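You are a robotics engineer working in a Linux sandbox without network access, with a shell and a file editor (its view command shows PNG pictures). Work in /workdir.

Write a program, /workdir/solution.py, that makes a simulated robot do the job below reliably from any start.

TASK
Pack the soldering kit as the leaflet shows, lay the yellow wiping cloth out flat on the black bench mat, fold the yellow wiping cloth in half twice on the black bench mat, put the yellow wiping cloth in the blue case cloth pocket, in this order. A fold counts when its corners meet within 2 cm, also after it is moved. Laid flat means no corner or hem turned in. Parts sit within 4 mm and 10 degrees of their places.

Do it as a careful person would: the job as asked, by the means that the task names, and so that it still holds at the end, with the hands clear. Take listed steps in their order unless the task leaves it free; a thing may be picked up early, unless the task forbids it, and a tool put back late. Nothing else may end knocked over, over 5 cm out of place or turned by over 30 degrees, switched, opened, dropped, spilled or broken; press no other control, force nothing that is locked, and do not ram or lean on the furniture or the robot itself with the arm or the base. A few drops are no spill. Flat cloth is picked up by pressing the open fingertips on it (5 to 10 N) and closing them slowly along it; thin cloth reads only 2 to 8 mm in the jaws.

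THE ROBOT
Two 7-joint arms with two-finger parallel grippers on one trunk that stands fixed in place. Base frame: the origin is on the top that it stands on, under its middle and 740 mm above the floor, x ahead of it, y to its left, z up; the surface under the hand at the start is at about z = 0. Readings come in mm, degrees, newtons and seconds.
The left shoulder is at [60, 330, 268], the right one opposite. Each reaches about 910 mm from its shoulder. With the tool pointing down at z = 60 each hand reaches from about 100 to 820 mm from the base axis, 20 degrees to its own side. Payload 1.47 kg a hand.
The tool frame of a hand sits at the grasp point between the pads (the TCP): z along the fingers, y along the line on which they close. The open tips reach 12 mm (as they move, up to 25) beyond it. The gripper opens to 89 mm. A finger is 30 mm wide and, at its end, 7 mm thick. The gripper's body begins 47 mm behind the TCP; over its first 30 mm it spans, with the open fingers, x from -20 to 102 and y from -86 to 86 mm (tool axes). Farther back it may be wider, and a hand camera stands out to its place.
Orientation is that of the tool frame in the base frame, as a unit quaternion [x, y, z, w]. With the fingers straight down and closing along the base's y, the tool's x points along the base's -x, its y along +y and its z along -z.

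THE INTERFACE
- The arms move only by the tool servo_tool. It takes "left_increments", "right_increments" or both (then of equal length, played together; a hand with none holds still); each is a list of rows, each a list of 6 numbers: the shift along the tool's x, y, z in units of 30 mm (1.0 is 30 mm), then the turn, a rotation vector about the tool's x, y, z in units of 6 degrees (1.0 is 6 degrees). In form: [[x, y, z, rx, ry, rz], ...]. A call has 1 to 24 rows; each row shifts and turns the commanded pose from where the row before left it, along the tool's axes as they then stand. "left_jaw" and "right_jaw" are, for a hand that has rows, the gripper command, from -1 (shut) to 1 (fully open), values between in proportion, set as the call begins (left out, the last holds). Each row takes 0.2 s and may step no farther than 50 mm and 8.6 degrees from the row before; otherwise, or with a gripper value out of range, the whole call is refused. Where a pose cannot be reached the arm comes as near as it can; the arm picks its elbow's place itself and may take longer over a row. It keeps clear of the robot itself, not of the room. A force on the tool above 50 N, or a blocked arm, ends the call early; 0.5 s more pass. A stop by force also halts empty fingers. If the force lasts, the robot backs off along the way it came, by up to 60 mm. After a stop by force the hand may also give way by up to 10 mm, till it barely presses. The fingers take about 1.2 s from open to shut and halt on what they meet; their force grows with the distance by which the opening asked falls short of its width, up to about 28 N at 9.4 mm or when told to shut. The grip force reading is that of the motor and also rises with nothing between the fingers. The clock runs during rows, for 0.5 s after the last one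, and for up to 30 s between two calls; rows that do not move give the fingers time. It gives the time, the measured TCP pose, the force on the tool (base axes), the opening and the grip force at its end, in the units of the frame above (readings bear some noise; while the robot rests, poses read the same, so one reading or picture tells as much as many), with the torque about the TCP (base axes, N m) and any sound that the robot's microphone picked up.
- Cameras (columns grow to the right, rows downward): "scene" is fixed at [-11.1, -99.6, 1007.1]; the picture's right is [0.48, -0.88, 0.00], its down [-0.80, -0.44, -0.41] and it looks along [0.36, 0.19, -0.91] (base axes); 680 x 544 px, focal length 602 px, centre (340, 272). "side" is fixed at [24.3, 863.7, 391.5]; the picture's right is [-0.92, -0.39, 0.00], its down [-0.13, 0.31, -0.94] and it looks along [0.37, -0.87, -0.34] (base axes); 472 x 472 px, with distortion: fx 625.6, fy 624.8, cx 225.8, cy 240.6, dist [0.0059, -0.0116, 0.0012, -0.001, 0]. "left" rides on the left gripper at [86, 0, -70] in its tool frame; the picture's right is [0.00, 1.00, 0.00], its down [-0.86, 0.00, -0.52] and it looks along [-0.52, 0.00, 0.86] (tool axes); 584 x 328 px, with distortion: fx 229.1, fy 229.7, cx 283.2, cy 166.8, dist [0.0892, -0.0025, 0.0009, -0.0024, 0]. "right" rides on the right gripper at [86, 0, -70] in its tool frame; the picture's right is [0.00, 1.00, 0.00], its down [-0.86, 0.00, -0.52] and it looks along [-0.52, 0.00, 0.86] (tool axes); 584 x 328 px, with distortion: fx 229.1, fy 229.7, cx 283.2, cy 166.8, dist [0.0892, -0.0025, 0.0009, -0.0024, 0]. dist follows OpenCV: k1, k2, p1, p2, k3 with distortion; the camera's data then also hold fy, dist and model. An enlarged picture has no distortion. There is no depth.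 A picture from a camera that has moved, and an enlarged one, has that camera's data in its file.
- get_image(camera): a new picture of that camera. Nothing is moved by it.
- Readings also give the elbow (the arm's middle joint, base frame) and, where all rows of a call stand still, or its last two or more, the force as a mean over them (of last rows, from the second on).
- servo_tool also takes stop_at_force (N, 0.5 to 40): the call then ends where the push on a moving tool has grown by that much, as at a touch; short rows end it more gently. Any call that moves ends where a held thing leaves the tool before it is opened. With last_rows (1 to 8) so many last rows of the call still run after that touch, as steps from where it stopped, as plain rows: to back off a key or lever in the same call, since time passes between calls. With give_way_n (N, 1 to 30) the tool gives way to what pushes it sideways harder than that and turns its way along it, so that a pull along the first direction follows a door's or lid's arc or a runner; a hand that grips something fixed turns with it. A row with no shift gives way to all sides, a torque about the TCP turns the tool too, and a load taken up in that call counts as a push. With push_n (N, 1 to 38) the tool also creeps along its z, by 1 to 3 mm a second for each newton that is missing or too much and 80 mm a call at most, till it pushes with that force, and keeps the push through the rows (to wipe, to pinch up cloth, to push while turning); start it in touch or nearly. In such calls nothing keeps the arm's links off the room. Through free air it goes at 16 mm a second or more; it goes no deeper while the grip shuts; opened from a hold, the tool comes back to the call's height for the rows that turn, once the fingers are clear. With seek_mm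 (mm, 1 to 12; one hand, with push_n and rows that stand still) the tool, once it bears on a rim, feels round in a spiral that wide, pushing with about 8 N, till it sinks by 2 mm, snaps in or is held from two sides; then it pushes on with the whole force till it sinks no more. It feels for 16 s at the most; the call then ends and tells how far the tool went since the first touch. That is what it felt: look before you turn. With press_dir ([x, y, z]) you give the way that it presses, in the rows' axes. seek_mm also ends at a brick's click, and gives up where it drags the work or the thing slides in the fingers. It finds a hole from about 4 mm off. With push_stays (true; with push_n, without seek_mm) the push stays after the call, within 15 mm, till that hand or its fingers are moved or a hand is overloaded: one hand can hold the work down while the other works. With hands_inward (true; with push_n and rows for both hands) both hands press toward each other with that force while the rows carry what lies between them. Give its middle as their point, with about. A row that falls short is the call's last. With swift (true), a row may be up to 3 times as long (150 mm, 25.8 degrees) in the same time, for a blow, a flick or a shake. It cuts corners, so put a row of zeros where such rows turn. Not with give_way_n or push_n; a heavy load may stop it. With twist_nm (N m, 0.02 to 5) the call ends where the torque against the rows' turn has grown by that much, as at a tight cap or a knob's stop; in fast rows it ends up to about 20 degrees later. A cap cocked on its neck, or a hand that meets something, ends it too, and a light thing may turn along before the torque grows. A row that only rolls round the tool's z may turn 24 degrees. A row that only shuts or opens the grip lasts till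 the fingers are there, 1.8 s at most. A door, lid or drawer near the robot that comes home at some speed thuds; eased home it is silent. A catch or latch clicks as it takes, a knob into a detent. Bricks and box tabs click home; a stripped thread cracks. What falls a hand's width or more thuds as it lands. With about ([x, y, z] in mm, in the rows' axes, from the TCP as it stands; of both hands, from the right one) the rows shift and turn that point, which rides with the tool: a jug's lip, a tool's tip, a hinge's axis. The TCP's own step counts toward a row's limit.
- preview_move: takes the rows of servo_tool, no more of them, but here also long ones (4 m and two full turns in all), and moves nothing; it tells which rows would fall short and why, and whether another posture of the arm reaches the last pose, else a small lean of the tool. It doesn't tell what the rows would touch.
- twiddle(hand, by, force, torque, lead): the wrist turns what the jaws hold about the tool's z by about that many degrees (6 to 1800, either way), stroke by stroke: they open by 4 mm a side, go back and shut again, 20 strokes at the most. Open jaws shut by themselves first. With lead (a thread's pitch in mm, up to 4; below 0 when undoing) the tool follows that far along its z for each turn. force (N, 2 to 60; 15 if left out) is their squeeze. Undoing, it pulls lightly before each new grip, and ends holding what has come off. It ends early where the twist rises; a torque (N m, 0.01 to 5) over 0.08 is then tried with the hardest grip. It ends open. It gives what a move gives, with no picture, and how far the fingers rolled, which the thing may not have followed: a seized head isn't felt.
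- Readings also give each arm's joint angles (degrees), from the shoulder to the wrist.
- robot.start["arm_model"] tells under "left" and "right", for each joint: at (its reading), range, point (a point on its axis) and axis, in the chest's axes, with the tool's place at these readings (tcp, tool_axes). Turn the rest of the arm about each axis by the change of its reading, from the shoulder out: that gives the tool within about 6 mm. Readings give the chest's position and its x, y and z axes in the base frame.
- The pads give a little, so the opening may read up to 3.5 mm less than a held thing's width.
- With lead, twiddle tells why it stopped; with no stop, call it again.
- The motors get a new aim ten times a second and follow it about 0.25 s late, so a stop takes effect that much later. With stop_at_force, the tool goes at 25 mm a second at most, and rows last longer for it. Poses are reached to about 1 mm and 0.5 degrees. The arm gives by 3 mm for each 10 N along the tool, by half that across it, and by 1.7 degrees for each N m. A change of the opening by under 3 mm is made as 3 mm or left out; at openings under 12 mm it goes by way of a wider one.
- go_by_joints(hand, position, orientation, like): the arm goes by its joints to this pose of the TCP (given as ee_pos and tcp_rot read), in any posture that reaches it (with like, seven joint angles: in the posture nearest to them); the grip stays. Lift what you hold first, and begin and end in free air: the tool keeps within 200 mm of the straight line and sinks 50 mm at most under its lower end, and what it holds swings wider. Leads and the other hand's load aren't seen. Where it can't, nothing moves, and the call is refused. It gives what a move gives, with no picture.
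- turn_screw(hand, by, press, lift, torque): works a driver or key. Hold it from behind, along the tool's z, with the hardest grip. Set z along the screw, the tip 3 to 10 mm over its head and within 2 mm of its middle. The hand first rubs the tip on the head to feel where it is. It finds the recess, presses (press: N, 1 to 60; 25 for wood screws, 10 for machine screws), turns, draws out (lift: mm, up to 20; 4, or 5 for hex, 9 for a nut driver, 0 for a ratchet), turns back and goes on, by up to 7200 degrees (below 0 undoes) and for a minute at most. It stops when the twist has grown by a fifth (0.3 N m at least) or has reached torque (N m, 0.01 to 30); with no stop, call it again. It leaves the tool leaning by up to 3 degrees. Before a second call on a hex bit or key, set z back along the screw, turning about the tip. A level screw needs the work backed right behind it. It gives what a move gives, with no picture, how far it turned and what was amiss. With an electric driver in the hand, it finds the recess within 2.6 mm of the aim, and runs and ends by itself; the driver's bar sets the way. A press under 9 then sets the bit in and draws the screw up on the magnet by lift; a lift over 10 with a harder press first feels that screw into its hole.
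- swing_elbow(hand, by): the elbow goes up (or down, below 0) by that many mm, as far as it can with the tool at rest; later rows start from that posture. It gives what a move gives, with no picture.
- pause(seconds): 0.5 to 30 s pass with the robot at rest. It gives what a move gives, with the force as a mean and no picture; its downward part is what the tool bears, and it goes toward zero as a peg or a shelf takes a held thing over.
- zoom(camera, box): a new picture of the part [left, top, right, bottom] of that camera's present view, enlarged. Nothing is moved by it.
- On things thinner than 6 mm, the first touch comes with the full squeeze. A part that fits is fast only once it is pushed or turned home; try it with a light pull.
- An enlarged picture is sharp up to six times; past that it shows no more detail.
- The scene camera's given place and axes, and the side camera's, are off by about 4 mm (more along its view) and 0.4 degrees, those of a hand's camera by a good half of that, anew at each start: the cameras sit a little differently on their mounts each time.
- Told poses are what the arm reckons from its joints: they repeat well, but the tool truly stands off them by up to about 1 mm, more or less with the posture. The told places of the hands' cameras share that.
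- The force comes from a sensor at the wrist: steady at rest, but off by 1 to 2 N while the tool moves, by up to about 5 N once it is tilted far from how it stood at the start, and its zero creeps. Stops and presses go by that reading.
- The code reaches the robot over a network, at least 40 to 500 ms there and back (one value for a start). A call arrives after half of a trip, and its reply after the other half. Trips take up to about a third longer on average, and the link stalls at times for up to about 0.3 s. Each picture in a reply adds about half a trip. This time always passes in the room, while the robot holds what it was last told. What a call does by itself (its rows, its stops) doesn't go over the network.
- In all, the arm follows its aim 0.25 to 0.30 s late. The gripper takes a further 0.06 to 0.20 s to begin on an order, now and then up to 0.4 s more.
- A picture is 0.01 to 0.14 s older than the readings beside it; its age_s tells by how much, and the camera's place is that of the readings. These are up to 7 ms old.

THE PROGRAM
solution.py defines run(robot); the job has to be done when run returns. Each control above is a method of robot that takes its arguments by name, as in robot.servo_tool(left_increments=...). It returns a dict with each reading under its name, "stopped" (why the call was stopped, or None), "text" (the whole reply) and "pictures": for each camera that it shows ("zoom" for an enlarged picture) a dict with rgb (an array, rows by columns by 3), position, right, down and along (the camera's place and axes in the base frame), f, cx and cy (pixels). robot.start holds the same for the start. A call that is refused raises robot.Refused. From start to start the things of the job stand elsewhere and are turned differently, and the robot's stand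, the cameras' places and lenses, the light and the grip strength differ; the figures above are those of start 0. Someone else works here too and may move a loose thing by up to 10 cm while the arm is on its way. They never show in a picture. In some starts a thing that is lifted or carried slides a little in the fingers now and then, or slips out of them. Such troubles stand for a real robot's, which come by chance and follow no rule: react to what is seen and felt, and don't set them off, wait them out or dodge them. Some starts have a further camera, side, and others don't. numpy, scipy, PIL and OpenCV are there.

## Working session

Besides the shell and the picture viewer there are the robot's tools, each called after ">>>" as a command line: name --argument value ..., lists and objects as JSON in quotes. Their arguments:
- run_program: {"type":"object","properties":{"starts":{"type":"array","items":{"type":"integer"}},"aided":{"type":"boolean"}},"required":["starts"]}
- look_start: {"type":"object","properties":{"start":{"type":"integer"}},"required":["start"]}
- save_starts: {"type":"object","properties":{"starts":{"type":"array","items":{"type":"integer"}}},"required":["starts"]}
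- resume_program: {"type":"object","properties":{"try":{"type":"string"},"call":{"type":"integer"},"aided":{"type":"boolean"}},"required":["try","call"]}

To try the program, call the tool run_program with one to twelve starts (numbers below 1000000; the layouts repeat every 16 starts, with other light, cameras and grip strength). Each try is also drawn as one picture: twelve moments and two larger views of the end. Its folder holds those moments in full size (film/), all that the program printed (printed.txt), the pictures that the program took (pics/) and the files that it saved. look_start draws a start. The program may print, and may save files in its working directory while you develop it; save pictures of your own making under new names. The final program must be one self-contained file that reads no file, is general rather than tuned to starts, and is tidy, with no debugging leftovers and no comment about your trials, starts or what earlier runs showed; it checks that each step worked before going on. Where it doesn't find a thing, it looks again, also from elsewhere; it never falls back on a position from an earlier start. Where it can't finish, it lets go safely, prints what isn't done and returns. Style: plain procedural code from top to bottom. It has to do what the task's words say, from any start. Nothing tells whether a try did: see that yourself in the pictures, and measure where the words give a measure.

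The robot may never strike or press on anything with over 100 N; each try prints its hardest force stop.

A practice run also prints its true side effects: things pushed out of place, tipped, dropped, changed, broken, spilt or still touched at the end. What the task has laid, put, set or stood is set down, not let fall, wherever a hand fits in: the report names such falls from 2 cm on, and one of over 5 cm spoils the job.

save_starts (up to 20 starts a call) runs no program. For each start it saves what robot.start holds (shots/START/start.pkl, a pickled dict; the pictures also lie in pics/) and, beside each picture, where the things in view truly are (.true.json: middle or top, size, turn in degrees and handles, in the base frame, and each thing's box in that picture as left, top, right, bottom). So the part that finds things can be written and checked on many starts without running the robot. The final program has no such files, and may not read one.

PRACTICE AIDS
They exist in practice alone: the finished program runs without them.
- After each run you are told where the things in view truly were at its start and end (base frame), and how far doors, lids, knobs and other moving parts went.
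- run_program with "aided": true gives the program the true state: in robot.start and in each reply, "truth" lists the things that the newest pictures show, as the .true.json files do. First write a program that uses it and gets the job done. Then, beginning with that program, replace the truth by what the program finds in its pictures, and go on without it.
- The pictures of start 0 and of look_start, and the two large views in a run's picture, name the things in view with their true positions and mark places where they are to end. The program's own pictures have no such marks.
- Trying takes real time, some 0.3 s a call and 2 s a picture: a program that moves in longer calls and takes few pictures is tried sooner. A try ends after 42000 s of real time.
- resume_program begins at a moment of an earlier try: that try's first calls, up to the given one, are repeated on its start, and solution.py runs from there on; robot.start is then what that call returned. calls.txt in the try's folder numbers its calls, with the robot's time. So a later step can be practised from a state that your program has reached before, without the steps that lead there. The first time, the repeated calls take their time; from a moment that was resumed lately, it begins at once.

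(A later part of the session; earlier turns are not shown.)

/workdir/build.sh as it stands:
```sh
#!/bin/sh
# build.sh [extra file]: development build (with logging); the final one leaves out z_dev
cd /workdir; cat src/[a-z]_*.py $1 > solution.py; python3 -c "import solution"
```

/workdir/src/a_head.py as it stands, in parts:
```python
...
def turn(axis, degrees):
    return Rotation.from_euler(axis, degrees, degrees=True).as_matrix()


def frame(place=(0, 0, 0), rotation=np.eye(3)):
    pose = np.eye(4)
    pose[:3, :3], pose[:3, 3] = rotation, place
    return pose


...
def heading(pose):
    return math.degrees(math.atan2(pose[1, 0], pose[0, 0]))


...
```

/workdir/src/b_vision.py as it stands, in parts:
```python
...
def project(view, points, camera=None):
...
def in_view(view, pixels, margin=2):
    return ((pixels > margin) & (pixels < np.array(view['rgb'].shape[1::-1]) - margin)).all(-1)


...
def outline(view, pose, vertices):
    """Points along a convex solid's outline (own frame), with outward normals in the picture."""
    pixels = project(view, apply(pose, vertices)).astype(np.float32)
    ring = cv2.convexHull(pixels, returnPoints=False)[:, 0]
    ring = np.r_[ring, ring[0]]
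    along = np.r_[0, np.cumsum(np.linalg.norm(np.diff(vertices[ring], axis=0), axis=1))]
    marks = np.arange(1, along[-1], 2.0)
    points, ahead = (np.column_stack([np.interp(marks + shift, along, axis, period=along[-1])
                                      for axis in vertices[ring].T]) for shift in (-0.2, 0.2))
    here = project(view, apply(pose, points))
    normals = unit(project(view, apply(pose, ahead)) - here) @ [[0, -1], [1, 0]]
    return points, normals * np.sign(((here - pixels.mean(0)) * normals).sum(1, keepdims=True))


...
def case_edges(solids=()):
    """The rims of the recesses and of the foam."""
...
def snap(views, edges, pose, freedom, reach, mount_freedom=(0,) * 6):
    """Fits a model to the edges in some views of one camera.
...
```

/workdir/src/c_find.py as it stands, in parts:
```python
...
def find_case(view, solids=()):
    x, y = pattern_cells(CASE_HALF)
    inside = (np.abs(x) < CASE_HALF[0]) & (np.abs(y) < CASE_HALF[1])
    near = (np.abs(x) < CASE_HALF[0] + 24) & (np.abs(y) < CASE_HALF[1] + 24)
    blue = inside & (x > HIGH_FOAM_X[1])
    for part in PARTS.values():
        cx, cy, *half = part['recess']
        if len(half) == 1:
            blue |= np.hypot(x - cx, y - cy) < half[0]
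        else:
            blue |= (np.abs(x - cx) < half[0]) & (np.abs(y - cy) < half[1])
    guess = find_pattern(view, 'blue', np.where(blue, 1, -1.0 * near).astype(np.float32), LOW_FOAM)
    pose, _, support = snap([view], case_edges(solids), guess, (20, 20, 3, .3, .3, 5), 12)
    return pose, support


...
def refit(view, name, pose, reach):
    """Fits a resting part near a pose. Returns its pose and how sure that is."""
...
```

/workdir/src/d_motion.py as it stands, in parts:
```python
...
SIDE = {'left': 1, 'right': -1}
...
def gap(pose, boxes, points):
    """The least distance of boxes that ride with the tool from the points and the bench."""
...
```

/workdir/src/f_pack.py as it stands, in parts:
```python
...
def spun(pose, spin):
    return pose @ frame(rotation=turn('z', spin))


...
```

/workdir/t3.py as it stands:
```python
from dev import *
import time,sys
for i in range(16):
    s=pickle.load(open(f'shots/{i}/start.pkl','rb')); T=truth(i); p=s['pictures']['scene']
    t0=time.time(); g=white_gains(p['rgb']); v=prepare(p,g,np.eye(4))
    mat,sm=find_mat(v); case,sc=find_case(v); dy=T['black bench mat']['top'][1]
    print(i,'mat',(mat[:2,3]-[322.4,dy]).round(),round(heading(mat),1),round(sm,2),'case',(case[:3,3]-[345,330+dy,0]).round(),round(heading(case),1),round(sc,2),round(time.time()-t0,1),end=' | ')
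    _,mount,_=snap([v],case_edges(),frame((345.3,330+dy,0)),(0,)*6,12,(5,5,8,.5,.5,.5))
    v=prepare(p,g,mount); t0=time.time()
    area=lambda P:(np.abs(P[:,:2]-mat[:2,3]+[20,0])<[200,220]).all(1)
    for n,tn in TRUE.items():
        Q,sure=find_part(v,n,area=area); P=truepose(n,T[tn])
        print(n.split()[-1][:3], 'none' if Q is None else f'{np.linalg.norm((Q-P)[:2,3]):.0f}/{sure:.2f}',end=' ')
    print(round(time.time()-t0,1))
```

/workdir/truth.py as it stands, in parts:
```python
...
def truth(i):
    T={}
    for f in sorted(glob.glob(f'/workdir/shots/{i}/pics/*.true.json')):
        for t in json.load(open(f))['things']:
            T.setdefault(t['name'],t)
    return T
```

```bash
cd /workdir && cat src/e_look.py src/f_pack.py src/y_run.py src/z_dev.py; cat lib0.py dev.py vis0.py truth.py
```

```text
# ---------------------------------------------------------------- looking

def take(job, camera, around=None):
    """A new view from a camera, enlarged around some points if they are given."""
    if around is None:
        picture = job['robot'].get_image(camera=camera)['pictures'][camera]
    else:
        whole = job['cameras'][camera]
        mounted = tool(job, camera) @ whole['pose'] if camera in HANDS else whole['pose']
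        pixels, size = project(whole, around, mounted), np.array(whole['rgb'].shape[1::-1])
        half = np.minimum(max(*(np.ptp(pixels, axis=0) / size), 1 / 6), 1) * size / 2
        middle = np.clip((pixels.min(0) + pixels.max(0)) / 2, half, size - half)
        box = [int(value) for value in np.r_[middle - half, middle + half]]
        picture = job['robot'].zoom(camera=camera, box=box)['pictures']['zoom']
    return prepare(picture, job['gains'][camera], job['mounts'][camera])


def block_around(pose, half, height):
    return apply(pose, brick(2 * half[0], 2 * half[1], height))


def hiding(job, hand=None):
    """The solids that may hide some of the case: the parts and a looking hand's fingers."""
    solids = [apply(pose, hull_of(name)) for name, pose in job['parts'].items()]
    if hand in HANDS:
        solids += list(apply(tool(job, hand), box_corners(hand_boxes(opening(job, hand))[:6])))
    return solids


def view_stance(hand, place, yaw, height):
    """A stance from which the hand's camera looks down on a place."""
    back = turn('z', yaw) @ [.4 * (height + 70) - 86, 0, 0]
    return np.r_[place[:2] - back[:2], height, yaw, 0, 0]


def survey_case(job):
    """Finds the case and the mat, and with the case sets the cameras' errors right."""
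    park(job)
    scene = take(job, 'scene')
    (job['case'], case_support), (job['mat'], mat_support) = find_case(scene), find_mat(scene)
    for y in (300, 0, -300):
        if min(case_support, mat_support) > .35:
            break
        hand = 'left' if y >= 0 else 'right'
        move(job, {hand: np.array([230, y, 380, 0, 0, 0.0])})
        view = take(job, hand)
        job['case'], case_support = max((job['case'], case_support), find_case(view), key=lambda found: found[1])
        job['mat'], mat_support = max((job['mat'], mat_support), find_mat(view), key=lambda found: found[1])
        park(job)
    if min(case_support, mat_support) < .25:
        raise Unfinished('the case or the mat was not found')

    foam = job['case'] @ frame((-80, 0, 0))
    views = []
    for yaw in (180, 90, 0):
        travel(job, 'left', view_stance('left', np.maximum(foam[:3, 3], [285, -np.inf, 0]), yaw, 175))
        views.append(take(job, 'left', block_around(foam, (105, 115), HIGH_FOAM)))
    guess = find_case(views[-1])[0]
    job['case'], mount, support = snap(views, case_edges(), guess, (20, 20, 0, 0, 0, 5), 10, (2, 2, 2, .2, .2, .2))
    if support < .6:
        raise Unfinished('the case could not be measured')
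    job['mounts']['left'] = mount
    park(job)
    view = take(job, 'scene', block_around(job['case'], CASE_HALF, HIGH_FOAM))
    _, mount, support = snap([view], case_edges(), job['case'], (0,) * 6, 15, (4, 4, 6, .4, .4, .4))
    if support > .25:
        job['mounts']['scene'] = mount


def loose(job):
    return [name for name in PARTS if name not in job['packed']]


def work_area(job):
    """A test for places where a loose part can be: on or near the mat, short of the leaflet."""
    def inside(places):
        x, y, _ = apply(np.linalg.inv(job['mat']), places).T
        return (x > -MAT_HALF[0] - 120) & (x < MAT_HALF[0] + 10) & (np.abs(y) < MAT_HALF[1] + 120)
    return inside


def track(job, view, names, least=.5):
    """Updates the poses of those of the named parts that the view shows, and returns them."""
    seen = []
    for name in names:
        pose, sure = refit(view, name, job['parts'][name], 5) if name in job['parts'] else (None, 0)
        if sure < .6:
            pose, sure = max((pose, sure), find_part(view, name, area=work_area(job)), key=lambda found: found[1])
        if sure > least:
            job['parts'][name] = pose
            seen.append(name)
    return seen


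def survey_parts(job, names):
    """Finds the named parts, from the scene camera or else from the hands' cameras."""
    park(job)
    view = take(job, 'scene', block_around(job['mat'] @ frame((-20, 0, 0)), np.add(MAT_HALF, 30), 60))
    job['mat'] = max((job['mat'], .3), find_mat(view), key=lambda found: found[1])[0]
    cloth = bench_map(view, mask(view, 'yellow'), BENCH_CORNER, tuple(BENCH_SIZE // 8), 8, 10) > .5
    cells = np.argwhere(cv2.morphologyEx(cloth.astype(np.uint8), cv2.MORPH_OPEN, np.ones((9, 9))))
    job['cloth'] = np.c_[cells * 8 + BENCH_CORNER, np.full(len(cells), 12)]
    missing = [name for name in names if name not in track(job, view, [name])]
    for place, yaw in (((60, 0), 0), ((-60, 0), 90), ((-60, 0), 180)):
        if missing:
            travel(job, 'left', view_stance('left', apply(job['mat'], (*place, 0)), yaw, 260))
            view = take(job, 'left')
            missing = [name for name in missing if name not in track(job, view, [name])]
    return missing


# ---------------------------------------------------------------- packing the kit

HOVER = 60
GRIP_MARGIN = 14
RELEASE_MARGIN = 7


def grips(name, lying):
    """The ways to hold a part: the tool's pose in the part's frame, the width and a cost."""
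    x, y, _ = PARTS[name]['size']
    if not is_round(name):
        choices = [(90, tilt, x, abs(tilt) / 10) for tilt in (0, 20, -20)] + [(0, tilt, y, 5) for tilt in (0, 25)]
    elif lying:
        choices = [(0, tilt, x, abs(tilt - 67) / 5) for tilt in (67, 75)]
    else:
        choices = [(0, tilt, x, abs(tilt) / 4) for tilt in (0, 12, 28)]
    for yaw, tilt, width, cost in choices:
        tip, sine, cosine = tip_reach(width), math.sin(math.radians(abs(tilt))), math.cos(math.radians(tilt))
        back = (tip - 9) * sine
        if lying:
            back = max(back, tip * sine + FINGER_HALF * cosine - (width / 2 - 2))
        height = PARTS[name]['tips'] + tip * cosine + FINGER_HALF * sine - (2 if tilt and not lying else 0)
        yield pose_of((*(turn('z', yaw) @ [back * np.sign(tilt), 0, height]), yaw, tilt, 0)), width, cost


def levelled(name, pose):
    """A lying round part's pose, spun about its axis till its x points up."""
    if not is_round(name) or abs(pose[2, 2]) > .5:
        return pose
    across = unit(np.cross(pose[:3, 2], [0, 0, 1]))
    return frame(pose[:3, 3], np.column_stack([np.cross(across, pose[:3, 2]), across, pose[:3, 2]]))


def spun(pose, spin):
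    return pose @ frame(rotation=turn('z', spin))


def with_part(name, grip, width):
    """The hand's boxes and one around the part that it holds."""
    points = apply(np.linalg.inv(grip), hull_of(name))
    return np.concatenate([hand_boxes(width), [[points.min(0), points.max(0)]]])


def wrist_cost(hand, goal):
    yaw = SIDE[hand] * goal[3]
    return math.inf if not -25 < yaw < 250 else max(0, 10 - yaw) / 15 + max(0, yaw - 110) / 60


def rise(name):
    """How far over its seat a part is held to be lined up."""
    return foam_top(name) - CASE_FLOOR + 14


def plan_transfer(job, name):
    """Chooses a hand, a grip and routes that take a part from where it is to its recess."""
    part, target = levelled(name, job['parts'][name]), seat(name, job['case'])
    lying = abs(part[2, 2]) < .5
    points = obstacles(job, but=name)
    spins = range(0, 360, 15 if is_round(name) else 180)
    options = []
    for grip, width, grip_cost in grips(name, lying):
        ends = []
        for pose, choices, margin in ((part, [0] if lying else spins, GRIP_MARGIN), (target, spins, RELEASE_MARGIN)):
            boxes = hand_boxes(min(width + margin, FULL_OPENING))
            near = points[points[:, 2] > foam_top(name)] if pose is target else points
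            rooms = [(spin, min(gap(frame((0, 0, lift)) @ spun(pose, spin) @ grip, boxes[2 * skip:], near)
                                for lift, skip in ((8, 0), (35, 0)))) for spin in choices]
            ends.append([(spin, 3 * max(0, 1 - room / 12) ** 2 * 4) for spin, room in rooms if room > 1.5])
        for hand in HANDS:
            for pick_spin, pick_cost in ends[0]:
                pick = stance_of(spun(part, pick_spin) @ grip, hand)
                for place_spin, place_cost in ends[1]:
                    place = stance_of(spun(target, place_spin) @ grip, hand)
                    cost = (grip_cost + pick_cost + place_cost + wrist_cost(hand, pick) + wrist_cost(hand, place)
                            + abs(pick[3] - place[3]) / 150)
                    for end in (pick, place):
                        wrist = apply(pose_of(end), [0, 0, -250])
                        stretch = np.hypot(wrist[0] - 60, wrist[1] - 330 * SIDE[hand])
                        cost += max(0, stretch - 640) / 12 + max(0, 190 - stretch) / 25
                    if lying:
                        cost += math.cos(math.radians(place[3] - 90 * SIDE[hand] * -1 + 0)) * 0
                        cost += 4 * (1 - pose_of(place)[1, 2] * -SIDE[hand])
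                    options.append(dict(cost=cost, hand=hand, grip=grip, width=width, pick=pick, place=place,
                                        pick_spin=pick_spin, place_spin=place_spin))
    beyond = set()
    for plan in sorted((plan for plan in options if plan['cost'] < math.inf), key=lambda plan: plan['cost']):
        hand, pick, place = plan['hand'], plan['pick'], plan['place']
        keys = [(hand, *np.round(end)) for end in (pick, place)]
        if beyond.intersection(keys):
            continue
        if len(beyond) > 40:
            break
        boxes = hand_boxes(min(plan['width'] + GRIP_MARGIN, FULL_OPENING))
        approach = next((way for way in routes(hand, stance(job, hand), pick + HOVER * UP, boxes, obstacles(job))
                         if reachable(job, hand, way + [pick])), None)
        if approach is None:
            beyond.add(keys[0])
            continue
        boxes = with_part(name, plan['grip'], plan['width'])
        carry = next((way for way in routes(hand, pick, place + rise(name) * UP, boxes, points)
                      if reachable(job, hand, approach + [pick] + way + [place])), None)
        if carry is None:
            beyond.add(keys[1])
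            continue
        return {**plan, 'approach': approach, 'carry': carry}
    return None


def pick_up(job, name, plan):
    """Goes to the part, looks at it once more and grips it. Returns whether it is held."""
    hand, width = plan['hand'], plan['width']
    spread = min(width + GRIP_MARGIN, FULL_OPENING)
    set_jaws(job, {hand: spread})
    go_along(job, hand, plan['approach'])
    view = take(job, hand)
    if name not in track(job, view, loose(job)):
        del job['parts'][name]
        return False
    part = levelled(name, job['parts'][name])
    spins = [plan['pick_spin']] if is_round(name) else (0, 180)
    pick = min((stance_of(spun(part, spin) @ plan['grip'], hand) for spin in spins),
               key=lambda each: abs(each[3] - plan['pick'][3]))
    room = gap(pose_of(pick + 8 * UP), hand_boxes(spread), obstacles(job, but=name))
    if np.abs(pick - plan['pick']).max() > 15 or room < .5:
        return False
    move(job, {hand: pick + (HOVER - 5) * UP})
    if move(job, {hand: pick}, stop_at_force=6):
        move(job, {hand: pick + HOVER * UP})
        return False
    set_jaws(job, {hand: width - 11})
    if not holds(job, hand, width):
        set_jaws(job, {hand: spread})
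        move(job, {hand: pick + HOVER * UP})
        return False
    return True


def holds(job, hand, width):
    return -5 < opening(job, hand) - width < 3


def measure_in_hand(job, name, plan):
    """The tool's pose in the held part's frame, as the hand's camera shows it."""
    hand = plan['hand']
    expected = tool(job, hand) @ np.linalg.inv(plan['grip'])
    view = take(job, hand, block_around(expected, np.array(PARTS[name]['size'][:2]) / 2 + 14, PARTS[name]['size'][2]))
    at_tool = plan['grip']
    pivot = lambda step: expected @ at_tool @ nudge(step) @ np.linalg.inv(at_tool)
    slips = lattice(range(-12, 13, 3), [0], range(-6, 19, 3), [0], range(-24, 25, 6), [0])
    poses = np.array([pivot(step) for step in slips])
    scores = likeness(view, name, poses) - .002 * np.abs(slips).sum(1)
    fits = []
    for guess in (expected, poses[scores.argmax()]):
        edges = part_edges(name)
        held, _, support = snap([view], lambda view, pose: [(colour, apply(np.linalg.inv(at_tool), points), normals)
                                                           for colour, points, normals in edges(view, pose @ np.linalg.inv(at_tool))],
                                guess @ at_tool, (3, .7, 1.5, 0, 1.5, 0), 3.5)
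        fits.append((held @ np.linalg.inv(at_tool), support))
    part, support = max(fits, key=lambda fit: fit[1])
    return np.linalg.inv(part) @ tool(job, hand), support


def put_in(job, name, plan):
    """Lines the held part up with its recess, lowers it and lets go. Returns whether it went in."""
    hand, width = plan['hand'], plan['width']
    for attempt in range(3):
        grip, support = measure_in_hand(job, name, plan)
        if support > .4:
            plan['grip'] = grip
        job['parts'][name] = tool(job, hand) @ np.linalg.inv(plan['grip'])
        view = take(job, hand)
        case, _, case_support = snap([view], case_edges(hiding(job, hand)), job['case'], (4, 4, 1.5, .2, .2, 1), 5)
        log('  in hand', support, 'case', case_support, case[:3, 3] - job['case'][:3, 3])
        goal = stance_of(spun(seat(name, case), plan['place_spin']) @ plan['grip'], hand)
        tips = apply(pose_of(goal), box_corners(hand_boxes(width + RELEASE_MARGIN)[[0, 3]]))[..., 2].min()
        goal += max(0, foam_top(name) + case[2, 3] + 2 - tips) * UP
        above = np.r_[goal[:2], stance(job, hand)[2], goal[3:]]
        move(job, {hand: above})
        log('  aligned', stance(job, hand) - above)
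        stopped = move(job, {hand: goal}, stop_at_force=5)
        depth = foam_top(name) + case[2, 3] - (tool(job, hand) @ np.linalg.inv(plan['grip']))[2, 3]
        log('  lowered', stopped, depth, stance(job, hand) - goal, job['reading'][hand + '_force'])
        if not holds(job, hand, width):
            return False
        if depth > 6:
            break
        move(job, {hand: above})
    else:
        return False
    set_jaws(job, {hand: width + RELEASE_MARGIN})
    job['parts'][name] = seat(name, job['case'])
    move(job, {hand: withdrawn(job, name, hand)}, 100)
    return True


def withdrawn(job, name, hand):
    """The stance that frees the open fingers from a part that stands in its recess."""
    here = stance(job, hand)
    if here[4] > 45:
        return here + np.r_[-45 * tool(job, hand)[:3, 2], 0, 0, 0]
    return here + (PARTS[name]['size'][2] - PARTS[name]['tips'] + 15) * UP


def pack_part(job, name):
    for attempt in range(8):
        if name not in job['parts'] and survey_parts(job, [name]):
            continue
        plan = plan_transfer(job, name)
        if plan is None:
            raise Unfinished(f'no way was found to take the {name} to its recess')
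        log(name, plan['hand'], round(plan['cost'], 1), plan['pick'], plan['place'], [round(way[2]) for way in plan['carry']])
        park(job, [other(plan['hand'])])
        if not pick_up(job, name, plan):
            log('  not picked', job['reading']['stopped'], opening(job, plan['hand']))
            continue
        hand = plan['hand']
        carry = [np.r_[stance(job, hand)[:2], plan['carry'][0][2], stance(job, hand)[3:]]] + plan['carry'][1:]
        stopped = go_along(job, hand, carry, 150)
        log('  carried', stopped, opening(job, hand))
        if not stopped and holds(job, hand, plan['width']) and put_in(job, name, plan):
            job['packed'].append(name)
            return
        raise Unfinished(f'the {name} was lost')
    raise Unfinished(f'the {name} is not packed')


def pack_kit(job):
    survey_case(job)
    log('case', job['case'][:3, 3], heading(job['case']), [m[:3, 3] for m in job['mounts'].values()])
    log('missing', survey_parts(job, list(PARTS)))
    for name in PARTS:
        pack_part(job, name)


# ---------------------------------------------------------------- the job

def begin(robot):
    """What the program knows, as it stands at the start."""
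    job = dict(robot=robot, reading=robot.start, gains={}, mounts={}, cameras={}, parts={}, packed=[],
               cloth=np.empty((0, 3)))
    for camera in ('scene', *HANDS):
        picture = robot.start['pictures'][camera]
        job['gains'][camera], job['mounts'][camera] = white_gains(picture['rgb']), np.eye(4)
        whole = job['cameras'][camera] = prepare(picture, job['gains'][camera], np.eye(4))
        if camera in HANDS:
            whole['pose'] = np.linalg.inv(tool(job, camera)) @ whole['pose']
    return job


def run(robot):
    job = begin(robot)
    try:
        pack_kit(job)
    except Unfinished as problem:
        print('Not done:', problem)
    park(job)


import pickle, traceback
np.set_printoptions(precision=1, suppress=True, linewidth=200)
_LOG = []
def log(*a):
    with open('log.txt', 'a') as f:
        print(*[round(x, 2) if isinstance(x, float) else x for x in a], file=f)
import numpy as np, pickle, json, math, time
from scipy.spatial.transform import Rotation as Rot
DOWN=np.diag([-1.,1,-1])
def rz(a): return Rot.from_euler('z',a,degrees=True).as_matrix()
def ry(a): return Rot.from_euler('y',a,degrees=True).as_matrix()
def rx(a): return Rot.from_euler('x',a,degrees=True).as_matrix()
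def ori(yaw=0,tilt=0): return rz(yaw)@DOWN@ry(tilt)
class S: pass
def init(robot):
    S.robot=robot; S.r=robot.start; S.n=0
def pose(h):
    return np.array(S.r[h+'_ee_pos'],float),Rot.from_quat(S.r[h+'_tcp_rot']).as_matrix()
def rows(p0,R0,p1,R1,n):
    w=Rot.from_matrix(R0.T@R1).as_rotvec()
    out=[];R=R0
    for i in range(n):
        d=R.T@(p1-p0)/n
        out.append([*(d/30),*(np.degrees(w)/n/6)])
        R=R@Rot.from_rotvec(w/n).as_matrix()
    return [[float(x) for x in r] for r in out]
def nrows(p0,R0,p1,R1,step=40):
    a=np.degrees(Rot.from_matrix(R0.T@R1).magnitude())
    return max(1,math.ceil(np.linalg.norm(p1-p0)/step),math.ceil(a/8))
def move(h,p,R=None,step=40,jaw=None,**kw):
    p0,R0=pose(h); p=np.array(p,float); R=R0 if R is None else R
    rr=rows(p0,R0,p,R,nrows(p0,R0,p,R,step))
    if jaw is not None: kw[h+'_jaw']=jaw/44.5-1
    for i in range(0,len(rr),24):
        S.r=S.robot.servo_tool(**{h+'_increments':rr[i:i+24]},**kw)
        if S.r['stopped']: print('STOP',S.r['stopped']); break
    p1,R1=pose(h)
    print(h,'->',p.round(1),'err',(p1-p).round(1),'ang',np.degrees(Rot.from_matrix(R1.T@R).magnitude()).round(1),'q',S.r[h+'_joint angles'],'F',S.r[h+'_force'],'op',S.r[h+'_opening'])
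    return S.r
def shot(cam,box=None,name=None):
    r=S.robot.get_image(camera=cam) if box is None else S.robot.zoom(camera=cam,box=box)
    p=r['pictures'][cam if box is None else 'zoom']
    if name: pickle.dump((p,{k:v for k,v in S.r.items() if k!='pictures'}),open(name+'.pkl','wb'))
    return p
def proj(p,P):
    R=np.array([p['right'],p['down'],p['along']]); c=(np.asarray(P,float)-p['position'])@R.T
    x=c[...,0]/c[...,2]; y=c[...,1]/c[...,2]
    if 'dist' in p:
        k1,k2,p1,p2,k3=p['dist']; r2=x*x+y*y; g=1+k1*r2+k2*r2*r2
        x,y=x*g+2*p1*x*y+p2*(r2+2*x*x), y*g+p1*(r2+2*y*y)+2*p2*x*y
    return np.stack([p['f']*x+p['cx'],p.get('fy',p['f'])*y+p['cy']],-1)
def handcam(h):
    p,R=pose(h); c=dict(S.robot.start['pictures'][h])
    p0=np.array(S.robot.start[h+'_ee_pos']); R0=Rot.from_quat(S.robot.start[h+'_tcp_rot']).as_matrix()
    A=R@R0.T
    c['position']=p+A@(c['position']-p0)
    for k in('right','down','along'): c[k]=A@c[k]
    return c
def zoom_at(cam,c,size,name=None):
    d=handcam(cam) if cam in('left','right') else S.robot.start['pictures'][cam]
    P=np.array([[a,b,e] for a in(-1,1) for b in(-1,1) for e in(-1,1)])*np.array(size)/2+c
    uv=proj(d,P); H,W=d['rgb'].shape[:2]
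    lo=np.clip(uv.min(0),0,[W-20,H-20]); hi=np.clip(uv.max(0),lo+20,[W,H])
    return shot(cam,[int(lo[0]),int(lo[1]),int(hi[0]),int(hi[1])],name)
# offline helpers on top of the program's own sources
import glob, pickle, json
for _f in sorted(glob.glob('/workdir/src/[a-y]_*.py')): exec(compile(open(_f).read(),_f,'exec'))
from truth import truth
from vis0 import tile, save, lp, loadpic
np.set_printoptions(precision=2,suppress=True,linewidth=160)
TRUE={'gel bottle':'heat gel bottle','gas can':'orange gas can','red brush':'red fitting brush','blue brush':'blue fitting brush','tape spool':'red tape spool','solder reel':'green solder reel','flux tin':'small flux tin','olive box':'small olive box','abrasive block':'brown abrasive block'}
def truepose(n,t):
    h=PARTS[n]['size'][2]
    if 'brush' in n: R=turn('z',t['yaw']+90)@turn('y',-90)
    else: R=turn('z',t['yaw']-90)
    return frame(t['centre'],R)@frame((0,0,-h/2))
def overlay(view,edges,pose,im=None,col=(0,255,255)):
    im=np.clip(view['rgb'],0,255).astype(np.uint8) if im is None else im
    for c,P,N in edges(view,pose):
        for u,v in project(view,apply(pose,P)): cv2.circle(im,(int((u-.5)*8),int((v-.5)*8)),6,col,-1,cv2.LINE_AA,3)
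    return im
import numpy as np, cv2, pickle, json
def loadpic(path):
    d=json.load(open(path+'.json')); d={k:(np.array(v) if isinstance(v,list) else v) for k,v in d.items()}
    d['rgb']=cv2.imread(path+'.png')[:,:,::-1].copy(); return d
def project(p,P):
    P=np.asarray(P,float); R=np.array([p['right'],p['down'],p['along']])
    c=(P-p['position'])@R.T
    x=c[...,0]/c[...,2]; y=c[...,1]/c[...,2]
    if 'dist' in p:
        k1,k2,p1,p2,k3=p['dist']; r2=x*x+y*y; g=1+k1*r2+k2*r2*r2+k3*r2**3
        x,y=x*g+2*p1*x*y+p2*(r2+2*x*x), y*g+p1*(r2+2*y*y)+2*p2*x*y
    return np.stack([p['f']*x+p['cx'],p.get('fy',p['f'])*y+p['cy']],-1)
def ortho(p,x0,x1,y0,y1,z,s=2.0,off=0.5):
    xs=x1-np.arange(int((x1-x0)*s))/s; ys=y1-np.arange(int((y1-y0)*s))/s
    X,Y=np.meshgrid(xs,ys,indexing='ij')
    uv=project(p,np.stack([X,Y,X*0+z],-1)).astype(np.float32)-off
    return cv2.remap(p['rgb'],uv[...,0],uv[...,1],cv2.INTER_CUBIC)
def save(n,im): cv2.imwrite(n,im[:,:,::-1])
def tile(ims,w,h,n):
    ims=[cv2.resize(i,(w,h),interpolation=cv2.INTER_AREA) for i in ims]
    ims+=[ims[0]*0]*(-len(ims)%n)
    return np.vstack([np.hstack(ims[i:i+n]) for i in range(0,len(ims),n)])
def lp(f): return pickle.load(open(f,'rb'))
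import json,glob
def truth(i):
    T={}
    for f in sorted(glob.glob(f'/workdir/shots/{i}/pics/*.true.json')):
        for t in json.load(open(f))['things']:
            T.setdefault(t['name'],t)
    return T
```

View /workdir/start0/pics/000_scene.png

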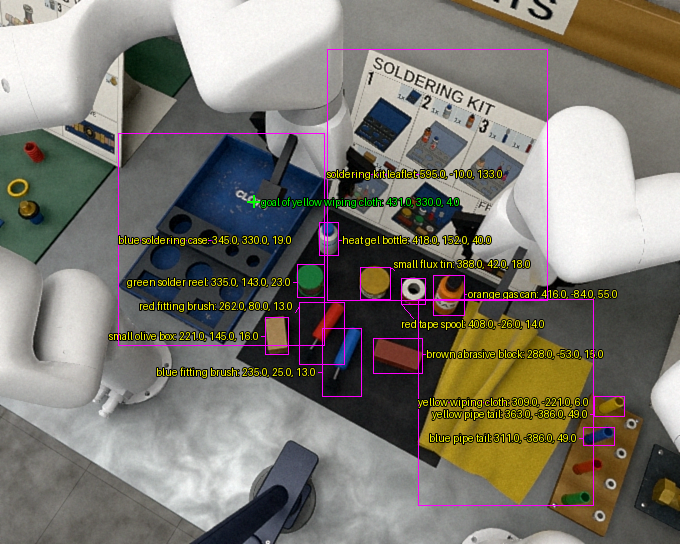

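```bash
cd /workdir && ls runs/006_start0 runs/006_start0/pics runs/006_start0/film; cat runs/006_start0/log.txt; cat runs/006_start0/calls.txt | cut -c1-200; cat runs/006_start0/printed.txt | tail -30; nproc; free -g; python3 -c "
from truth import truth
import json
for k,v in truth(0).items(): print(k, json.dumps(v)[:900])"
```

```text
runs/006_start0:
calls.txt
film
film.png
log.txt
pics
printed.txt
solution.py

runs/006_start0/film:
00_0s.png
01_7s.png
02_7s.png
03_7s.png
04_14s.png
05_23s.png
06_28s.png
07_35s.png
08_45s.png
09_45s.png
10_51s.png
11_54s.png

runs/006_start0/pics:
000_left.json
000_left.png
000_right.json
000_right.png
000_scene.json
000_scene.png
000_side.json
000_side.png
004_scene.json
004_scene.png
010_zoom.json
010_zoom.png
014_zoom.json
014_zoom.png
018_zoom.json
018_zoom.png
024_zoom.json
024_zoom.png
025_zoom.json
025_zoom.png
033_left.json
033_left.png
case [345.5 329.3   2.7] -0.03 [array([-5.5, -4.2,  3. ]), array([-1.4, -0.6, -1. ]), array([0., 0., 0.])]
missing []
gel bottle left 0.0 [420.6 154.7  66.4  60.    0.    0. ] [315.4 342.7  71.   60.    0.2  -0.2] [119, 119, 119]
1 3.5 s servo_tool
2 7.0 s servo_tool
3 7.3 s get_image
4 8.3 s preview_move
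5 14.1 s servo_tool
6 15.5 s servo_tool
7 17.9 s servo_tool
8 18.3 s zoom
9 18.9 s preview_move
10 23.1 s servo_tool
11 23.6 s zoom
12 24.1 s preview_move
13 28.3 s servo_tool
14 28.7 s zoom
15 29.7 s preview_move
16 31.6 s servo_tool
17 32.7 s servo_tool
18 35.5 s servo_tool
19 35.8 s zoom
20 36.6 s zoom
21 44.6 s preview_move
22 45.1 s preview_move
23 46.8 s servo_tool
24 50.5 s servo_tool
25 53.1 s servo_tool
26 53.5 s get_image
  File "solution.py", line 1024, in pack_part
    if not pick_up(job, name, plan):
           ~~~~~~~^^^^^^^^^^^^^^^^^
  File "solution.py", line 927, in pick_up
    if name not in track(job, view, loose(job)):
                   ~~~~~^^^^^^^^^^^^^^^^^^^^^^^
  File "solution.py", line 786, in track
    pose, sure = refit(view, name, job['parts'][name], 5) if name in job['parts'] else (None, 0)
                 ~~~~~^^^^^^^^^^^^^^^^^^^^^^^^^^^^^^^^^^^
  File "solution.py", line 485, in refit
    pose, _, support = snap([view], part_edges(name), pose, freedom, reach)
                       ~~~~^^^^^^^^^^^^^^^^^^^^^^^^^^^^^^^^^^^^^^^^^^^^^^^^
  File "solution.py", line 343, in snap
    matches = [match_edges({**view, 'pose': view['pose'] @ mount}, fitted, edges, window) for view in views]
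               ~~~~~~~~~~~^^^^^^^^^^^^^^^^^^^^^^^^^^^^^^^^^^^^^^^^^^^^^^^^^^^^^^^^^^^^^^^
  File "solution.py", line 298, in match_edges
    for colour, points, normals in edges(view, pose):
                                   ~~~~~^^^^^^^^^^^^
  File "solution.py", line 245, in edges
    points, normals = outline(view, pose, vertices)
                      ~~~~~~~^^^^^^^^^^^^^^^^^^^^^^
  File "solution.py", line 231, in outline
    points, ahead = (np.column_stack([np.interp(marks + shift, along, axis, period=along[-1])
    ^^^^^^^^^^^^^
  File "solution.py", line 231, in <genexpr>
    points, ahead = (np.column_stack([np.interp(marks + shift, along, axis, period=along[-1])
                                      ~~~~~~~~~^^^^^^^^^^^^^^^^^^^^^^^^^^^^^^^^^^^^^^^^^^^^^^
    raise ValueError("period must be a non-zero value")
ValueError: period must be a non-zero value
2
               total        used        free      shared  buff/cache   available
Mem:               3           0           3           0           0           3
Swap:              0           0           0
orange gas can {"name": "orange gas can", "centre": [416.0, -84.0, 55.0], "size": [39.0, 39.0, 106.0], "yaw": -84.0, "tilt": 0, "foot_top_z": [2.0, 108.0], "box": [101, 106, 165, 153]}
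heat gel bottle {"name": "heat gel bottle", "centre": [418.0, 152.0, 40.0], "size": [33.0, 33.0, 76.0], "yaw": -45.0, "tilt": 0, "foot_top_z": [2.0, 78.0], "box": [280, 111, 301, 145]}
red fitting brush {"name": "red fitting brush", "centre": [262.0, 80.0, 13.0], "size": [22.0, 22.0, 120.0], "yaw": -93.0, "tilt": 90, "foot_top_z": [2.0, 24.0], "box": [228, -2, 248, 61]}
blue fitting brush {"name": "blue fitting brush", "centre": [235.0, 25.0, 13.0], "size": [22.0, 22.0, 120.0], "yaw": -85.0, "tilt": 90, "foot_top_z": [2.0, 24.0], "box": [185, -3, 213, 40]}
small flux tin {"name": "small flux tin", "centre": [388.0, 42.0, 18.0], "size": [51.0, 51.0, 31.0], "yaw": 101.0, "tilt": 0, "foot_top_z": [2.0, 33.0], "box": [203, 87, 240, 124]}
green solder reel {"name": "green solder reel", "centre": [335.0, 143.0, 23.0], "size": [46.0, 46.0, 42.0], "yaw": 116.0, "tilt": 0, "foot_top_z": [2.0, 44.0], "box": [268, 52, 301, 91]}
red tape spool {"name": "red tape spool", "centre": [408.0, -26.0, 14.0], "size": [40.0, 40.0, 24.0], "yaw": -177.0, "tilt": 0, "foot_top_z": [2.0, 26.0], "box": [168, 102, 199, 131]}
brown abrasive block {"name": "brown abrasive block", "centre": [288.0, -53.0, 15.0], "size": [78.0, 32.0, 26.0], "yaw": -81.0, "tilt": 0, "foot_top_z": [2.0, 28.0], "box": [98, 7, 177, 50]}
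small olive box {"name": "small olive box", "centre": [221.0, 145.0, 16.0], "size": [56.0, 32.0, 28.0], "yaw": 37.0, "tilt": 0, "foot_top_z": [2.0, 30.0]}
yellow wiping cloth {"name": "yellow wiping cloth", "centre": [309.0, -221.0, 6.0], "corners": [[168.0, -327.0, 1.0], [441.0, -354.0, 1.0], [446.0, -119.0, 4.0], [175.0, -148.0, 3.0]], "top_z": 31.0, "own_corners": [[175.0, -148.0, 3.0], [168.0, -327.0, 1.0], [441.0, -354.0, 1.0], [446.0, -119.0, 4.0]], "lies_open": 0.64, "box": [-56, -22, 127, 139]}
black bench mat {"name": "black bench mat", "top": [322.0, 0.0, 2.0], "size": [380.0, 335.0], "yaw": 90.0}
blue case cloth pocket {"name": "blue case cloth pocket", "top": [431.0, 330.0, 4.0], "size": [212.0, 179.0], "yaw": 90.0}
soldering kit leaflet {"name": "soldering kit leaflet", "centre": [595.0, -10.0, 133.0], "size": [420.0, 193.0, 265.0], "yaw": -90.0, "tilt": 0, "foot_top_z": [0.0, 265.0], "box": [-19, 160, 328, 354]}
yellow pipe tail {"name": "yellow pipe tail", "centre": [363.0, -386.0, 49.0], "size": [15.0, 15.0, 85.0], "yaw": 90.0, "tilt": 0, "foot_top_z": [6.0, 91.0]}
blue pipe tail {"name": "blue pipe tail", "centre": [311.0, -386.0, 49.0], "size": [15.0, 15.0, 85.0], "yaw": 90.0, "tilt": 0, "foot_top_z": [6.0, 91.0]}
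blue soldering case {"name": "blue soldering case", "centre": [345.0, 330.0, 19.0], "size": [220.0, 360.0, 38.0], "yaw": -90.0, "tilt": 0, "foot_top_z": [0.0, 38.0], "box": [323, -13, 530, 183]}
```

```bash
cd /workdir && python3 - <<'E'
import re
def sub(f,a,b,n=1):
    s=open(f).read(); assert a in s,(f,a); open(f,'w').write(s.replace(a,b) if n==0 else s.replace(a,b,n))
sub('src/b_vision.py','''    marks = np.arange(1, along[-1], 2.0)
''','''    marks = np.arange(1, along[-1], 2.0)
    if not len(marks):
        return np.empty((0, 3)), np.empty((0, 2))
''')
sub('src/c_find.py','''    pose, _, support = snap([view], case_edges(solids), guess, (20, 20, 3, .3, .3, 5), 12)
    return pose, support''','''    pose, _, support = snap([view], case_edges(solids), guess, (20, 20, 3, .3, .3, 5), 12)
    return frame((*pose[:2, 3], 0), turn('z', heading(pose))), support''')
sub('src/e_look.py','''    for name in names:
        pose, sure = refit(view, name, job['parts'][name], 5) if name in job['parts'] else (None, 0)
        if sure < .6:''','''    for name in names:
        shown = name in job['parts'] and in_view(view, project(view, job['parts'][name][:3, 3]))
        pose, sure = refit(view, name, job['parts'][name], 5) if shown else (None, 0)
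        if sure < .6:''')
sub('src/f_pack.py','''            rooms = [(spin, min(gap(frame((0, 0, lift)) @ spun(pose, spin) @ grip, boxes[2 * skip:], near)
                                for lift, skip in ((8, 0), (35, 0)))) for spin in choices]
            ends.append([(spin, 3 * max(0, 1 - room / 12) ** 2 * 4) for spin, room in rooms if room > 1.5])''','''            rooms = [(spin, min(gap(frame((0, 0, lift)) @ spun(pose, spin) @ grip, boxes, near) for lift in (8, 35)))
                     for spin in choices]
            ends.append([(spin, 12 * max(0, 1 - room / 12) ** 2) for spin, room in rooms if room > 1.5])''')
sub('src/f_pack.py','''                        cost += math.cos(math.radians(place[3] - 90 * SIDE[hand] * -1 + 0)) * 0
''','')
E
./build.sh && time python3 t3.py | tail -20
```

```text
0 mat [-2. 46.] -0.0 0.62 case [-5.  2.  0.] 0.1 0.86 0.5 | bot 3/0.95 can 2/0.83 bru 3/0.67 bru 3/0.75 spo 3/0.95 ree 2/0.82 tin 2/0.75 box 2/1.00 blo 2/0.99 4.8
1 mat [12. -4.] -0.4 0.61 case [ 2. -6.  0.] -0.4 0.9 0.4 | bot 2/0.89 can 2/0.91 bru 3/0.79 bru 1/0.76 spo 1/0.90 ree 2/0.83 tin 2/0.81 box 2/0.83 blo 2/0.84 3.9
2 mat [ 2. 35.] -0.0 0.6 case [  1. -12.   0.] -0.0 0.89 0.4 | bot 2/0.95 can 2/0.81 bru 2/0.74 bru 3/0.69 spo 2/0.91 ree 2/0.85 tin 2/0.80 box 2/1.00 blo 3/0.84 4.5
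3 mat [5. 2.] 0.0 0.75 case [4. 1. 0.] 0.2 0.37 0.4 | bot 1/0.90 can 1/0.98 bru 2/0.73 bru 2/0.72 spo 2/0.94 ree 1/0.75 tin 2/0.83 box 2/1.00 blo 2/0.87 3.6
4 mat [10. -2.] 0.3 0.74 case [ 6. -4.  0.] 0.2 0.89 0.4 | bot 2/0.90 can 1/0.91 bru 2/0.71 bru 2/0.75 spo 2/0.82 ree 2/0.82 tin 1/0.89 box 2/1.00 blo 2/0.92 3.5
5 mat [6. 2.] 0.1 0.59 case [5. 2. 0.] 0.1 0.98 0.4 | bot 2/0.95 can 2/0.40 bru 3/0.85 bru 3/0.84 spo 1/0.92 ree 1/0.87 tin 3/0.83 box 2/0.98 blo 2/0.73 3.5
6 mat [ -3. -13.] -0.1 0.74 case [ -5. -13.   0.] -0.1 0.68 0.4 | bot 1/0.93 can 2/0.83 bru 2/0.77 bru 3/0.89 spo 2/0.88 ree 1/0.78 tin 1/0.75 box 1/0.78 blo 2/0.71 3.6
7 mat [-1. -4.] 0.1 0.75 case [-3. -6.  0.] 0.1 0.87 0.4 | bot 2/0.92 can 2/0.96 bru 3/0.72 bru 2/0.64 spo 2/0.92 ree 1/0.74 tin 2/0.81 box 6/0.56 blo 3/1.00 3.4
8 mat [2. 5.] 0.0 0.68 case [3. 5. 0.] -0.0 0.61 0.4 | bot 2/0.90 can 1/0.81 bru 1/0.95 bru 1/0.77 spo 2/0.86 ree 1/0.74 tin 3/0.84 box 1/0.82 blo 1/0.74 3.6
9 mat [ 9. -8.] -0.1 0.74 case [  8. -10.   0.] -0.1 0.91 0.4 | bot 2/0.96 can 2/0.61 bru 3/0.85 bru 3/0.72 spo 2/0.88 ree 2/0.75 tin 2/0.78 box 4/0.71 blo 3/0.99 3.8
10 mat [ 4. -4.] -0.2 0.73 case [ 2. -5.  0.] -0.3 0.95 0.4 | bot 2/0.97 can 2/0.83 bru 2/0.79 bru 3/0.84 spo 2/0.77 ree 1/0.88 tin 2/0.82 box 3/0.79 blo 3/0.80 3.7
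11 mat [-3.  4.] 0.2 0.58 case [-4.  3.  0.] 0.2 0.97 0.4 | bot 2/0.91 can 2/0.89 bru 2/0.67 bru 3/0.60 spo 3/0.95 ree 1/0.98 tin 2/0.78 box 2/0.64 blo 5/0.48 3.7
12 mat [-6. -3.] 0.2 0.6 case [-9. -4.  0.] 0.2 0.92 0.4 | bot 2/0.95 can 2/0.96 bru 1/0.71 bru 3/0.66 spo 3/0.79 ree 2/0.92 tin 2/0.81 box 2/0.82 blo 4/0.59 3.6
13 mat [2. 7.] 0.5 0.71 case [-3.  6.  0.] 0.4 0.96 0.4 | bot 3/0.97 can 2/0.85 bru 3/0.80 bru 3/0.75 spo 2/0.78 ree 3/0.86 tin 2/0.82 box 3/0.93 blo 3/0.98 3.8
14 mat [ 2. -2.] 0.0 0.54 case [ 1. -3.  0.] -0.0 0.78 0.4 | bot 2/0.95 can 2/0.93 bru 3/0.67 bru 2/0.71 spo 3/0.88 ree 2/0.85 tin 2/0.91 box 2/0.76 blo 3/0.99 3.5
15 mat [-5.  0.] -0.2 0.53 case [-5. -1.  0.] -0.3 0.98 0.4 | bot 2/0.57 can 3/0.93 bru 2/0.77 bru 4/0.73 spo 2/0.92 ree 2/0.87 tin 3/0.87 box 4/0.83 blo 2/0.99 3.6
real	1m8.450s
user	1m11.068s
sys	0m1.204s
```

>>> run_program --starts '[0]'

```text
start 0: the program ran to its end; ended at 354 s after 351 calls; force stops 0; side effects: none; picture: runs/007_start0/film.png
truly, at the start (base frame, mm): orange gas can middle [416.0, -84.0, 55.0], turned -84.0 degrees; heat gel bottle middle [418.0, 152.0, 40.0], turned -45.0 degrees; red fitting brush middle [262.0, 80.0, 13.0], turned -93.0 degrees; blue fitting brush middle [235.0, 25.0, 13.0], turned -85.0 degrees; small flux tin middle [388.0, 42.0, 18.0], turned 101.0 degrees; green solder reel middle [335.0, 143.0, 23.0], turned 116.0 degrees; red tape spool middle [408.0, -26.0, 14.0], turned -177.0 degrees; brown abrasive block middle [288.0, -53.0, 15.0], turned -81.0 degrees; small olive box middle [221.0, 145.0, 16.0], turned 37.0 degrees; yellow wiping cloth middle [309.0, -221.0, 6.0], its own corners [[175.0, -148.0, 3.0], [168.0, -327.0, 1.0], [441.0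, -354.0, 1.0], [446.0, -119.0, 4.0]], 64% lying open; black bench mat top [322.0, 0.0, 2.0], turned 90.0 degrees; blue case cloth pocket top [431.0, 330.0, 4.0], turned 90.0 degrees; soldering kit leaflet middle [595.0, -10.0, 133.0], turned -90.0 degrees; yellow pipe tail middle [363.0, -386.0, 49.0], turned 90.0 degrees; blue pipe tail middle [311.0, -386.0, 49.0], turned 90.0 degrees; blue soldering case middle [345.0, 330.0, 19.0], turned -90.0 degrees
truly, at the end (base frame, mm): orange gas can middle [314.0, 404.0, 57.0], turned -85.0 degrees; heat gel bottle middle [336.0, 346.0, 54.0], turned -65.0 degrees; red fitting brush middle [315.0, 292.0, 64.0], turned -178.0 degrees; blue fitting brush middle [315.0, 248.0, 64.0], turned -178.0 degrees; small flux tin middle [388.0, 42.0, 18.0], turned 101.0 degrees; green solder reel middle [251.0, 326.0, 25.0], turned 133.0 degrees; red tape spool middle [252.0, 257.0, 16.0], turned -159.0 degrees; brown abrasive block middle [288.0, -53.0, 15.0], turned -81.0 degrees; small olive box middle [221.0, 145.0, 16.0], turned 37.0 degrees; yellow wiping cloth middle [309.0, -221.0, 6.0], its own corners [[175.0, -148.0, 3.0], [168.0, -327.0, 1.0], [441.0, -354.0, 1.0], [446.0, -119.0, 4.0]], 64% lying open; black bench mat top [322.0, 0.0, 2.0], turned 90.0 degrees; blue case cloth pocket top [431.0, 330.0, 4.0], turned 90.0 degrees; manifold leaflet middle [509.0, -670.0, 133.0], turned -90.0 degrees; new cartridge middle [205.0, 665.0, 30.0], turned 90.0 degrees; blue pipe tail middle [311.0, -386.0, 49.0], turned 90.0 degrees; push-fit stop end middle [182.0, -606.0, 15.0], turned 90.0 degrees
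Not done: no way was found to take the flux tin to its recess
```

```bash
cd /workdir; cat runs/007_start0/log.txt; ls runs/007_start0/pics | grep png
```

```text
case [345.5 329.7   0. ] 0.26 [array([ 1.4, -2.5,  6.7]), array([-1.3, -2.6,  1.2]), array([0., 0., 0.])]
missing []
gel bottle left 0.0 [419.8 154.2  66.4  30.    0.    0. ] [315.4 342.6  68.4  30.3   0.    0. ] [116, 116, 116]
  carried None 32.3
  in hand 0.58 case 1.0 [ 0.3 -0.1 -0.2]
  aligned [ 0.9  0.5 -0.1  0.   0.1 -0.2]
  lowered stopped in row 2 (left hand): the force on the tool changed by as much as was asked; the commanded pose now lies on the row's line, as far along as the tool got 6.28 [-0.   0.2 27.8  0.   0.1 -0.2] [-0.1, -0.1, -0.6]
gas can left 0.0 [418.8 -81.2  80.9  45.    0.    0. ] [315.2 403.1  82.9  45.3   0.    0. ] [179, 179, 131]
  carried None 39.7
  in hand 0.58 case 0.98 [ 0.5  0.3 -0.2]
  aligned [ 0.1 -0.2  0.   0.3  0.1 -0.1]
  lowered None 34.12 [ 0.3  0.1  0.1 -0.3 -0.3 -0.1] [1.1, 1.1, -0.4]
red brush right 1.6 [259.4  80.   32.8  -2.3 -23.    0. ] [315.7 272.   67.6 -89.7  67.    0. ] [128, 128, 116]
  carried None 22.4
  in hand 0.36 case 0.93 [ 0.3 -2.1  2.6]
  aligned [ 0.4  0.   0.2  0.1 -0.3 -0. ]
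  lowered None 33.82 [-0.7  0.9  0.1 -0.3  0.  -0.1] [-0.5, 3.0, 0.3]
blue brush right 2.1 [229.6  24.4  32.8   5.5 -23.    0. ] [315.9 228.3  67.6 -89.7  67.    0. ] [176, 176, 116]
  carried None 22.1
  in hand 0.47 case 0.95 [ 0.9 -2.5  3.2]
  aligned [-0.5 -0.   1.1  0.2  0.2  0.3]
  lowered None 34.37 [-0.4  0.4 -0.4 -0.2  0.2 -0.2] [-0.5, 3.1, 0.3]
tape spool right 0.8 [411.2 -27.7  37.8 -15.    0.    0. ] [254.2 256.9  39.8   0.3   0.    0. ] [166, 166, 70]
  carried None 40.8
  in hand 0.81 case 0.88 [-4.6  1.3  2.4]
  aligned [ 0.3  0.  -0.2 -0.3 -0.6 -0.2]
  lowered None 7.9 [-0.5  0.   0.3  0.4  0.   0. ] [1.8, 0.7, 0.2]
solder reel right 4.4 [338.4 149.4  43.1 -15.    0.    0. ] [253.9 325.4  45.1   0.3   0.    0. ] [183, 183, 75]
  carried None 45.6
  in hand 0.81 case 0.85 [-4.3  1.6  2.9]
  aligned [ 0.4 -0.5  0.9  0.3 -0.   0.4]
  lowered None 13.39 [ 0.   0.3 -0.3 -0.2  0.1 -0.3] [0.6, 0.2, -2.2]
000_left.png
000_right.png
000_scene.png
000_side.png
004_scene.png
010_zoom.png
014_zoom.png
018_zoom.png
024_zoom.png
025_zoom.png
033_left.png
041_zoom.png
042_left.png
055_left.png
064_zoom.png
065_left.png
081_right.png
091_zoom.png
092_right.png
105_right.png
115_zoom.png
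116_right.png
132_right.png
140_zoom.png
141_right.png
206_right.png
214_zoom.png
215_right.png
```

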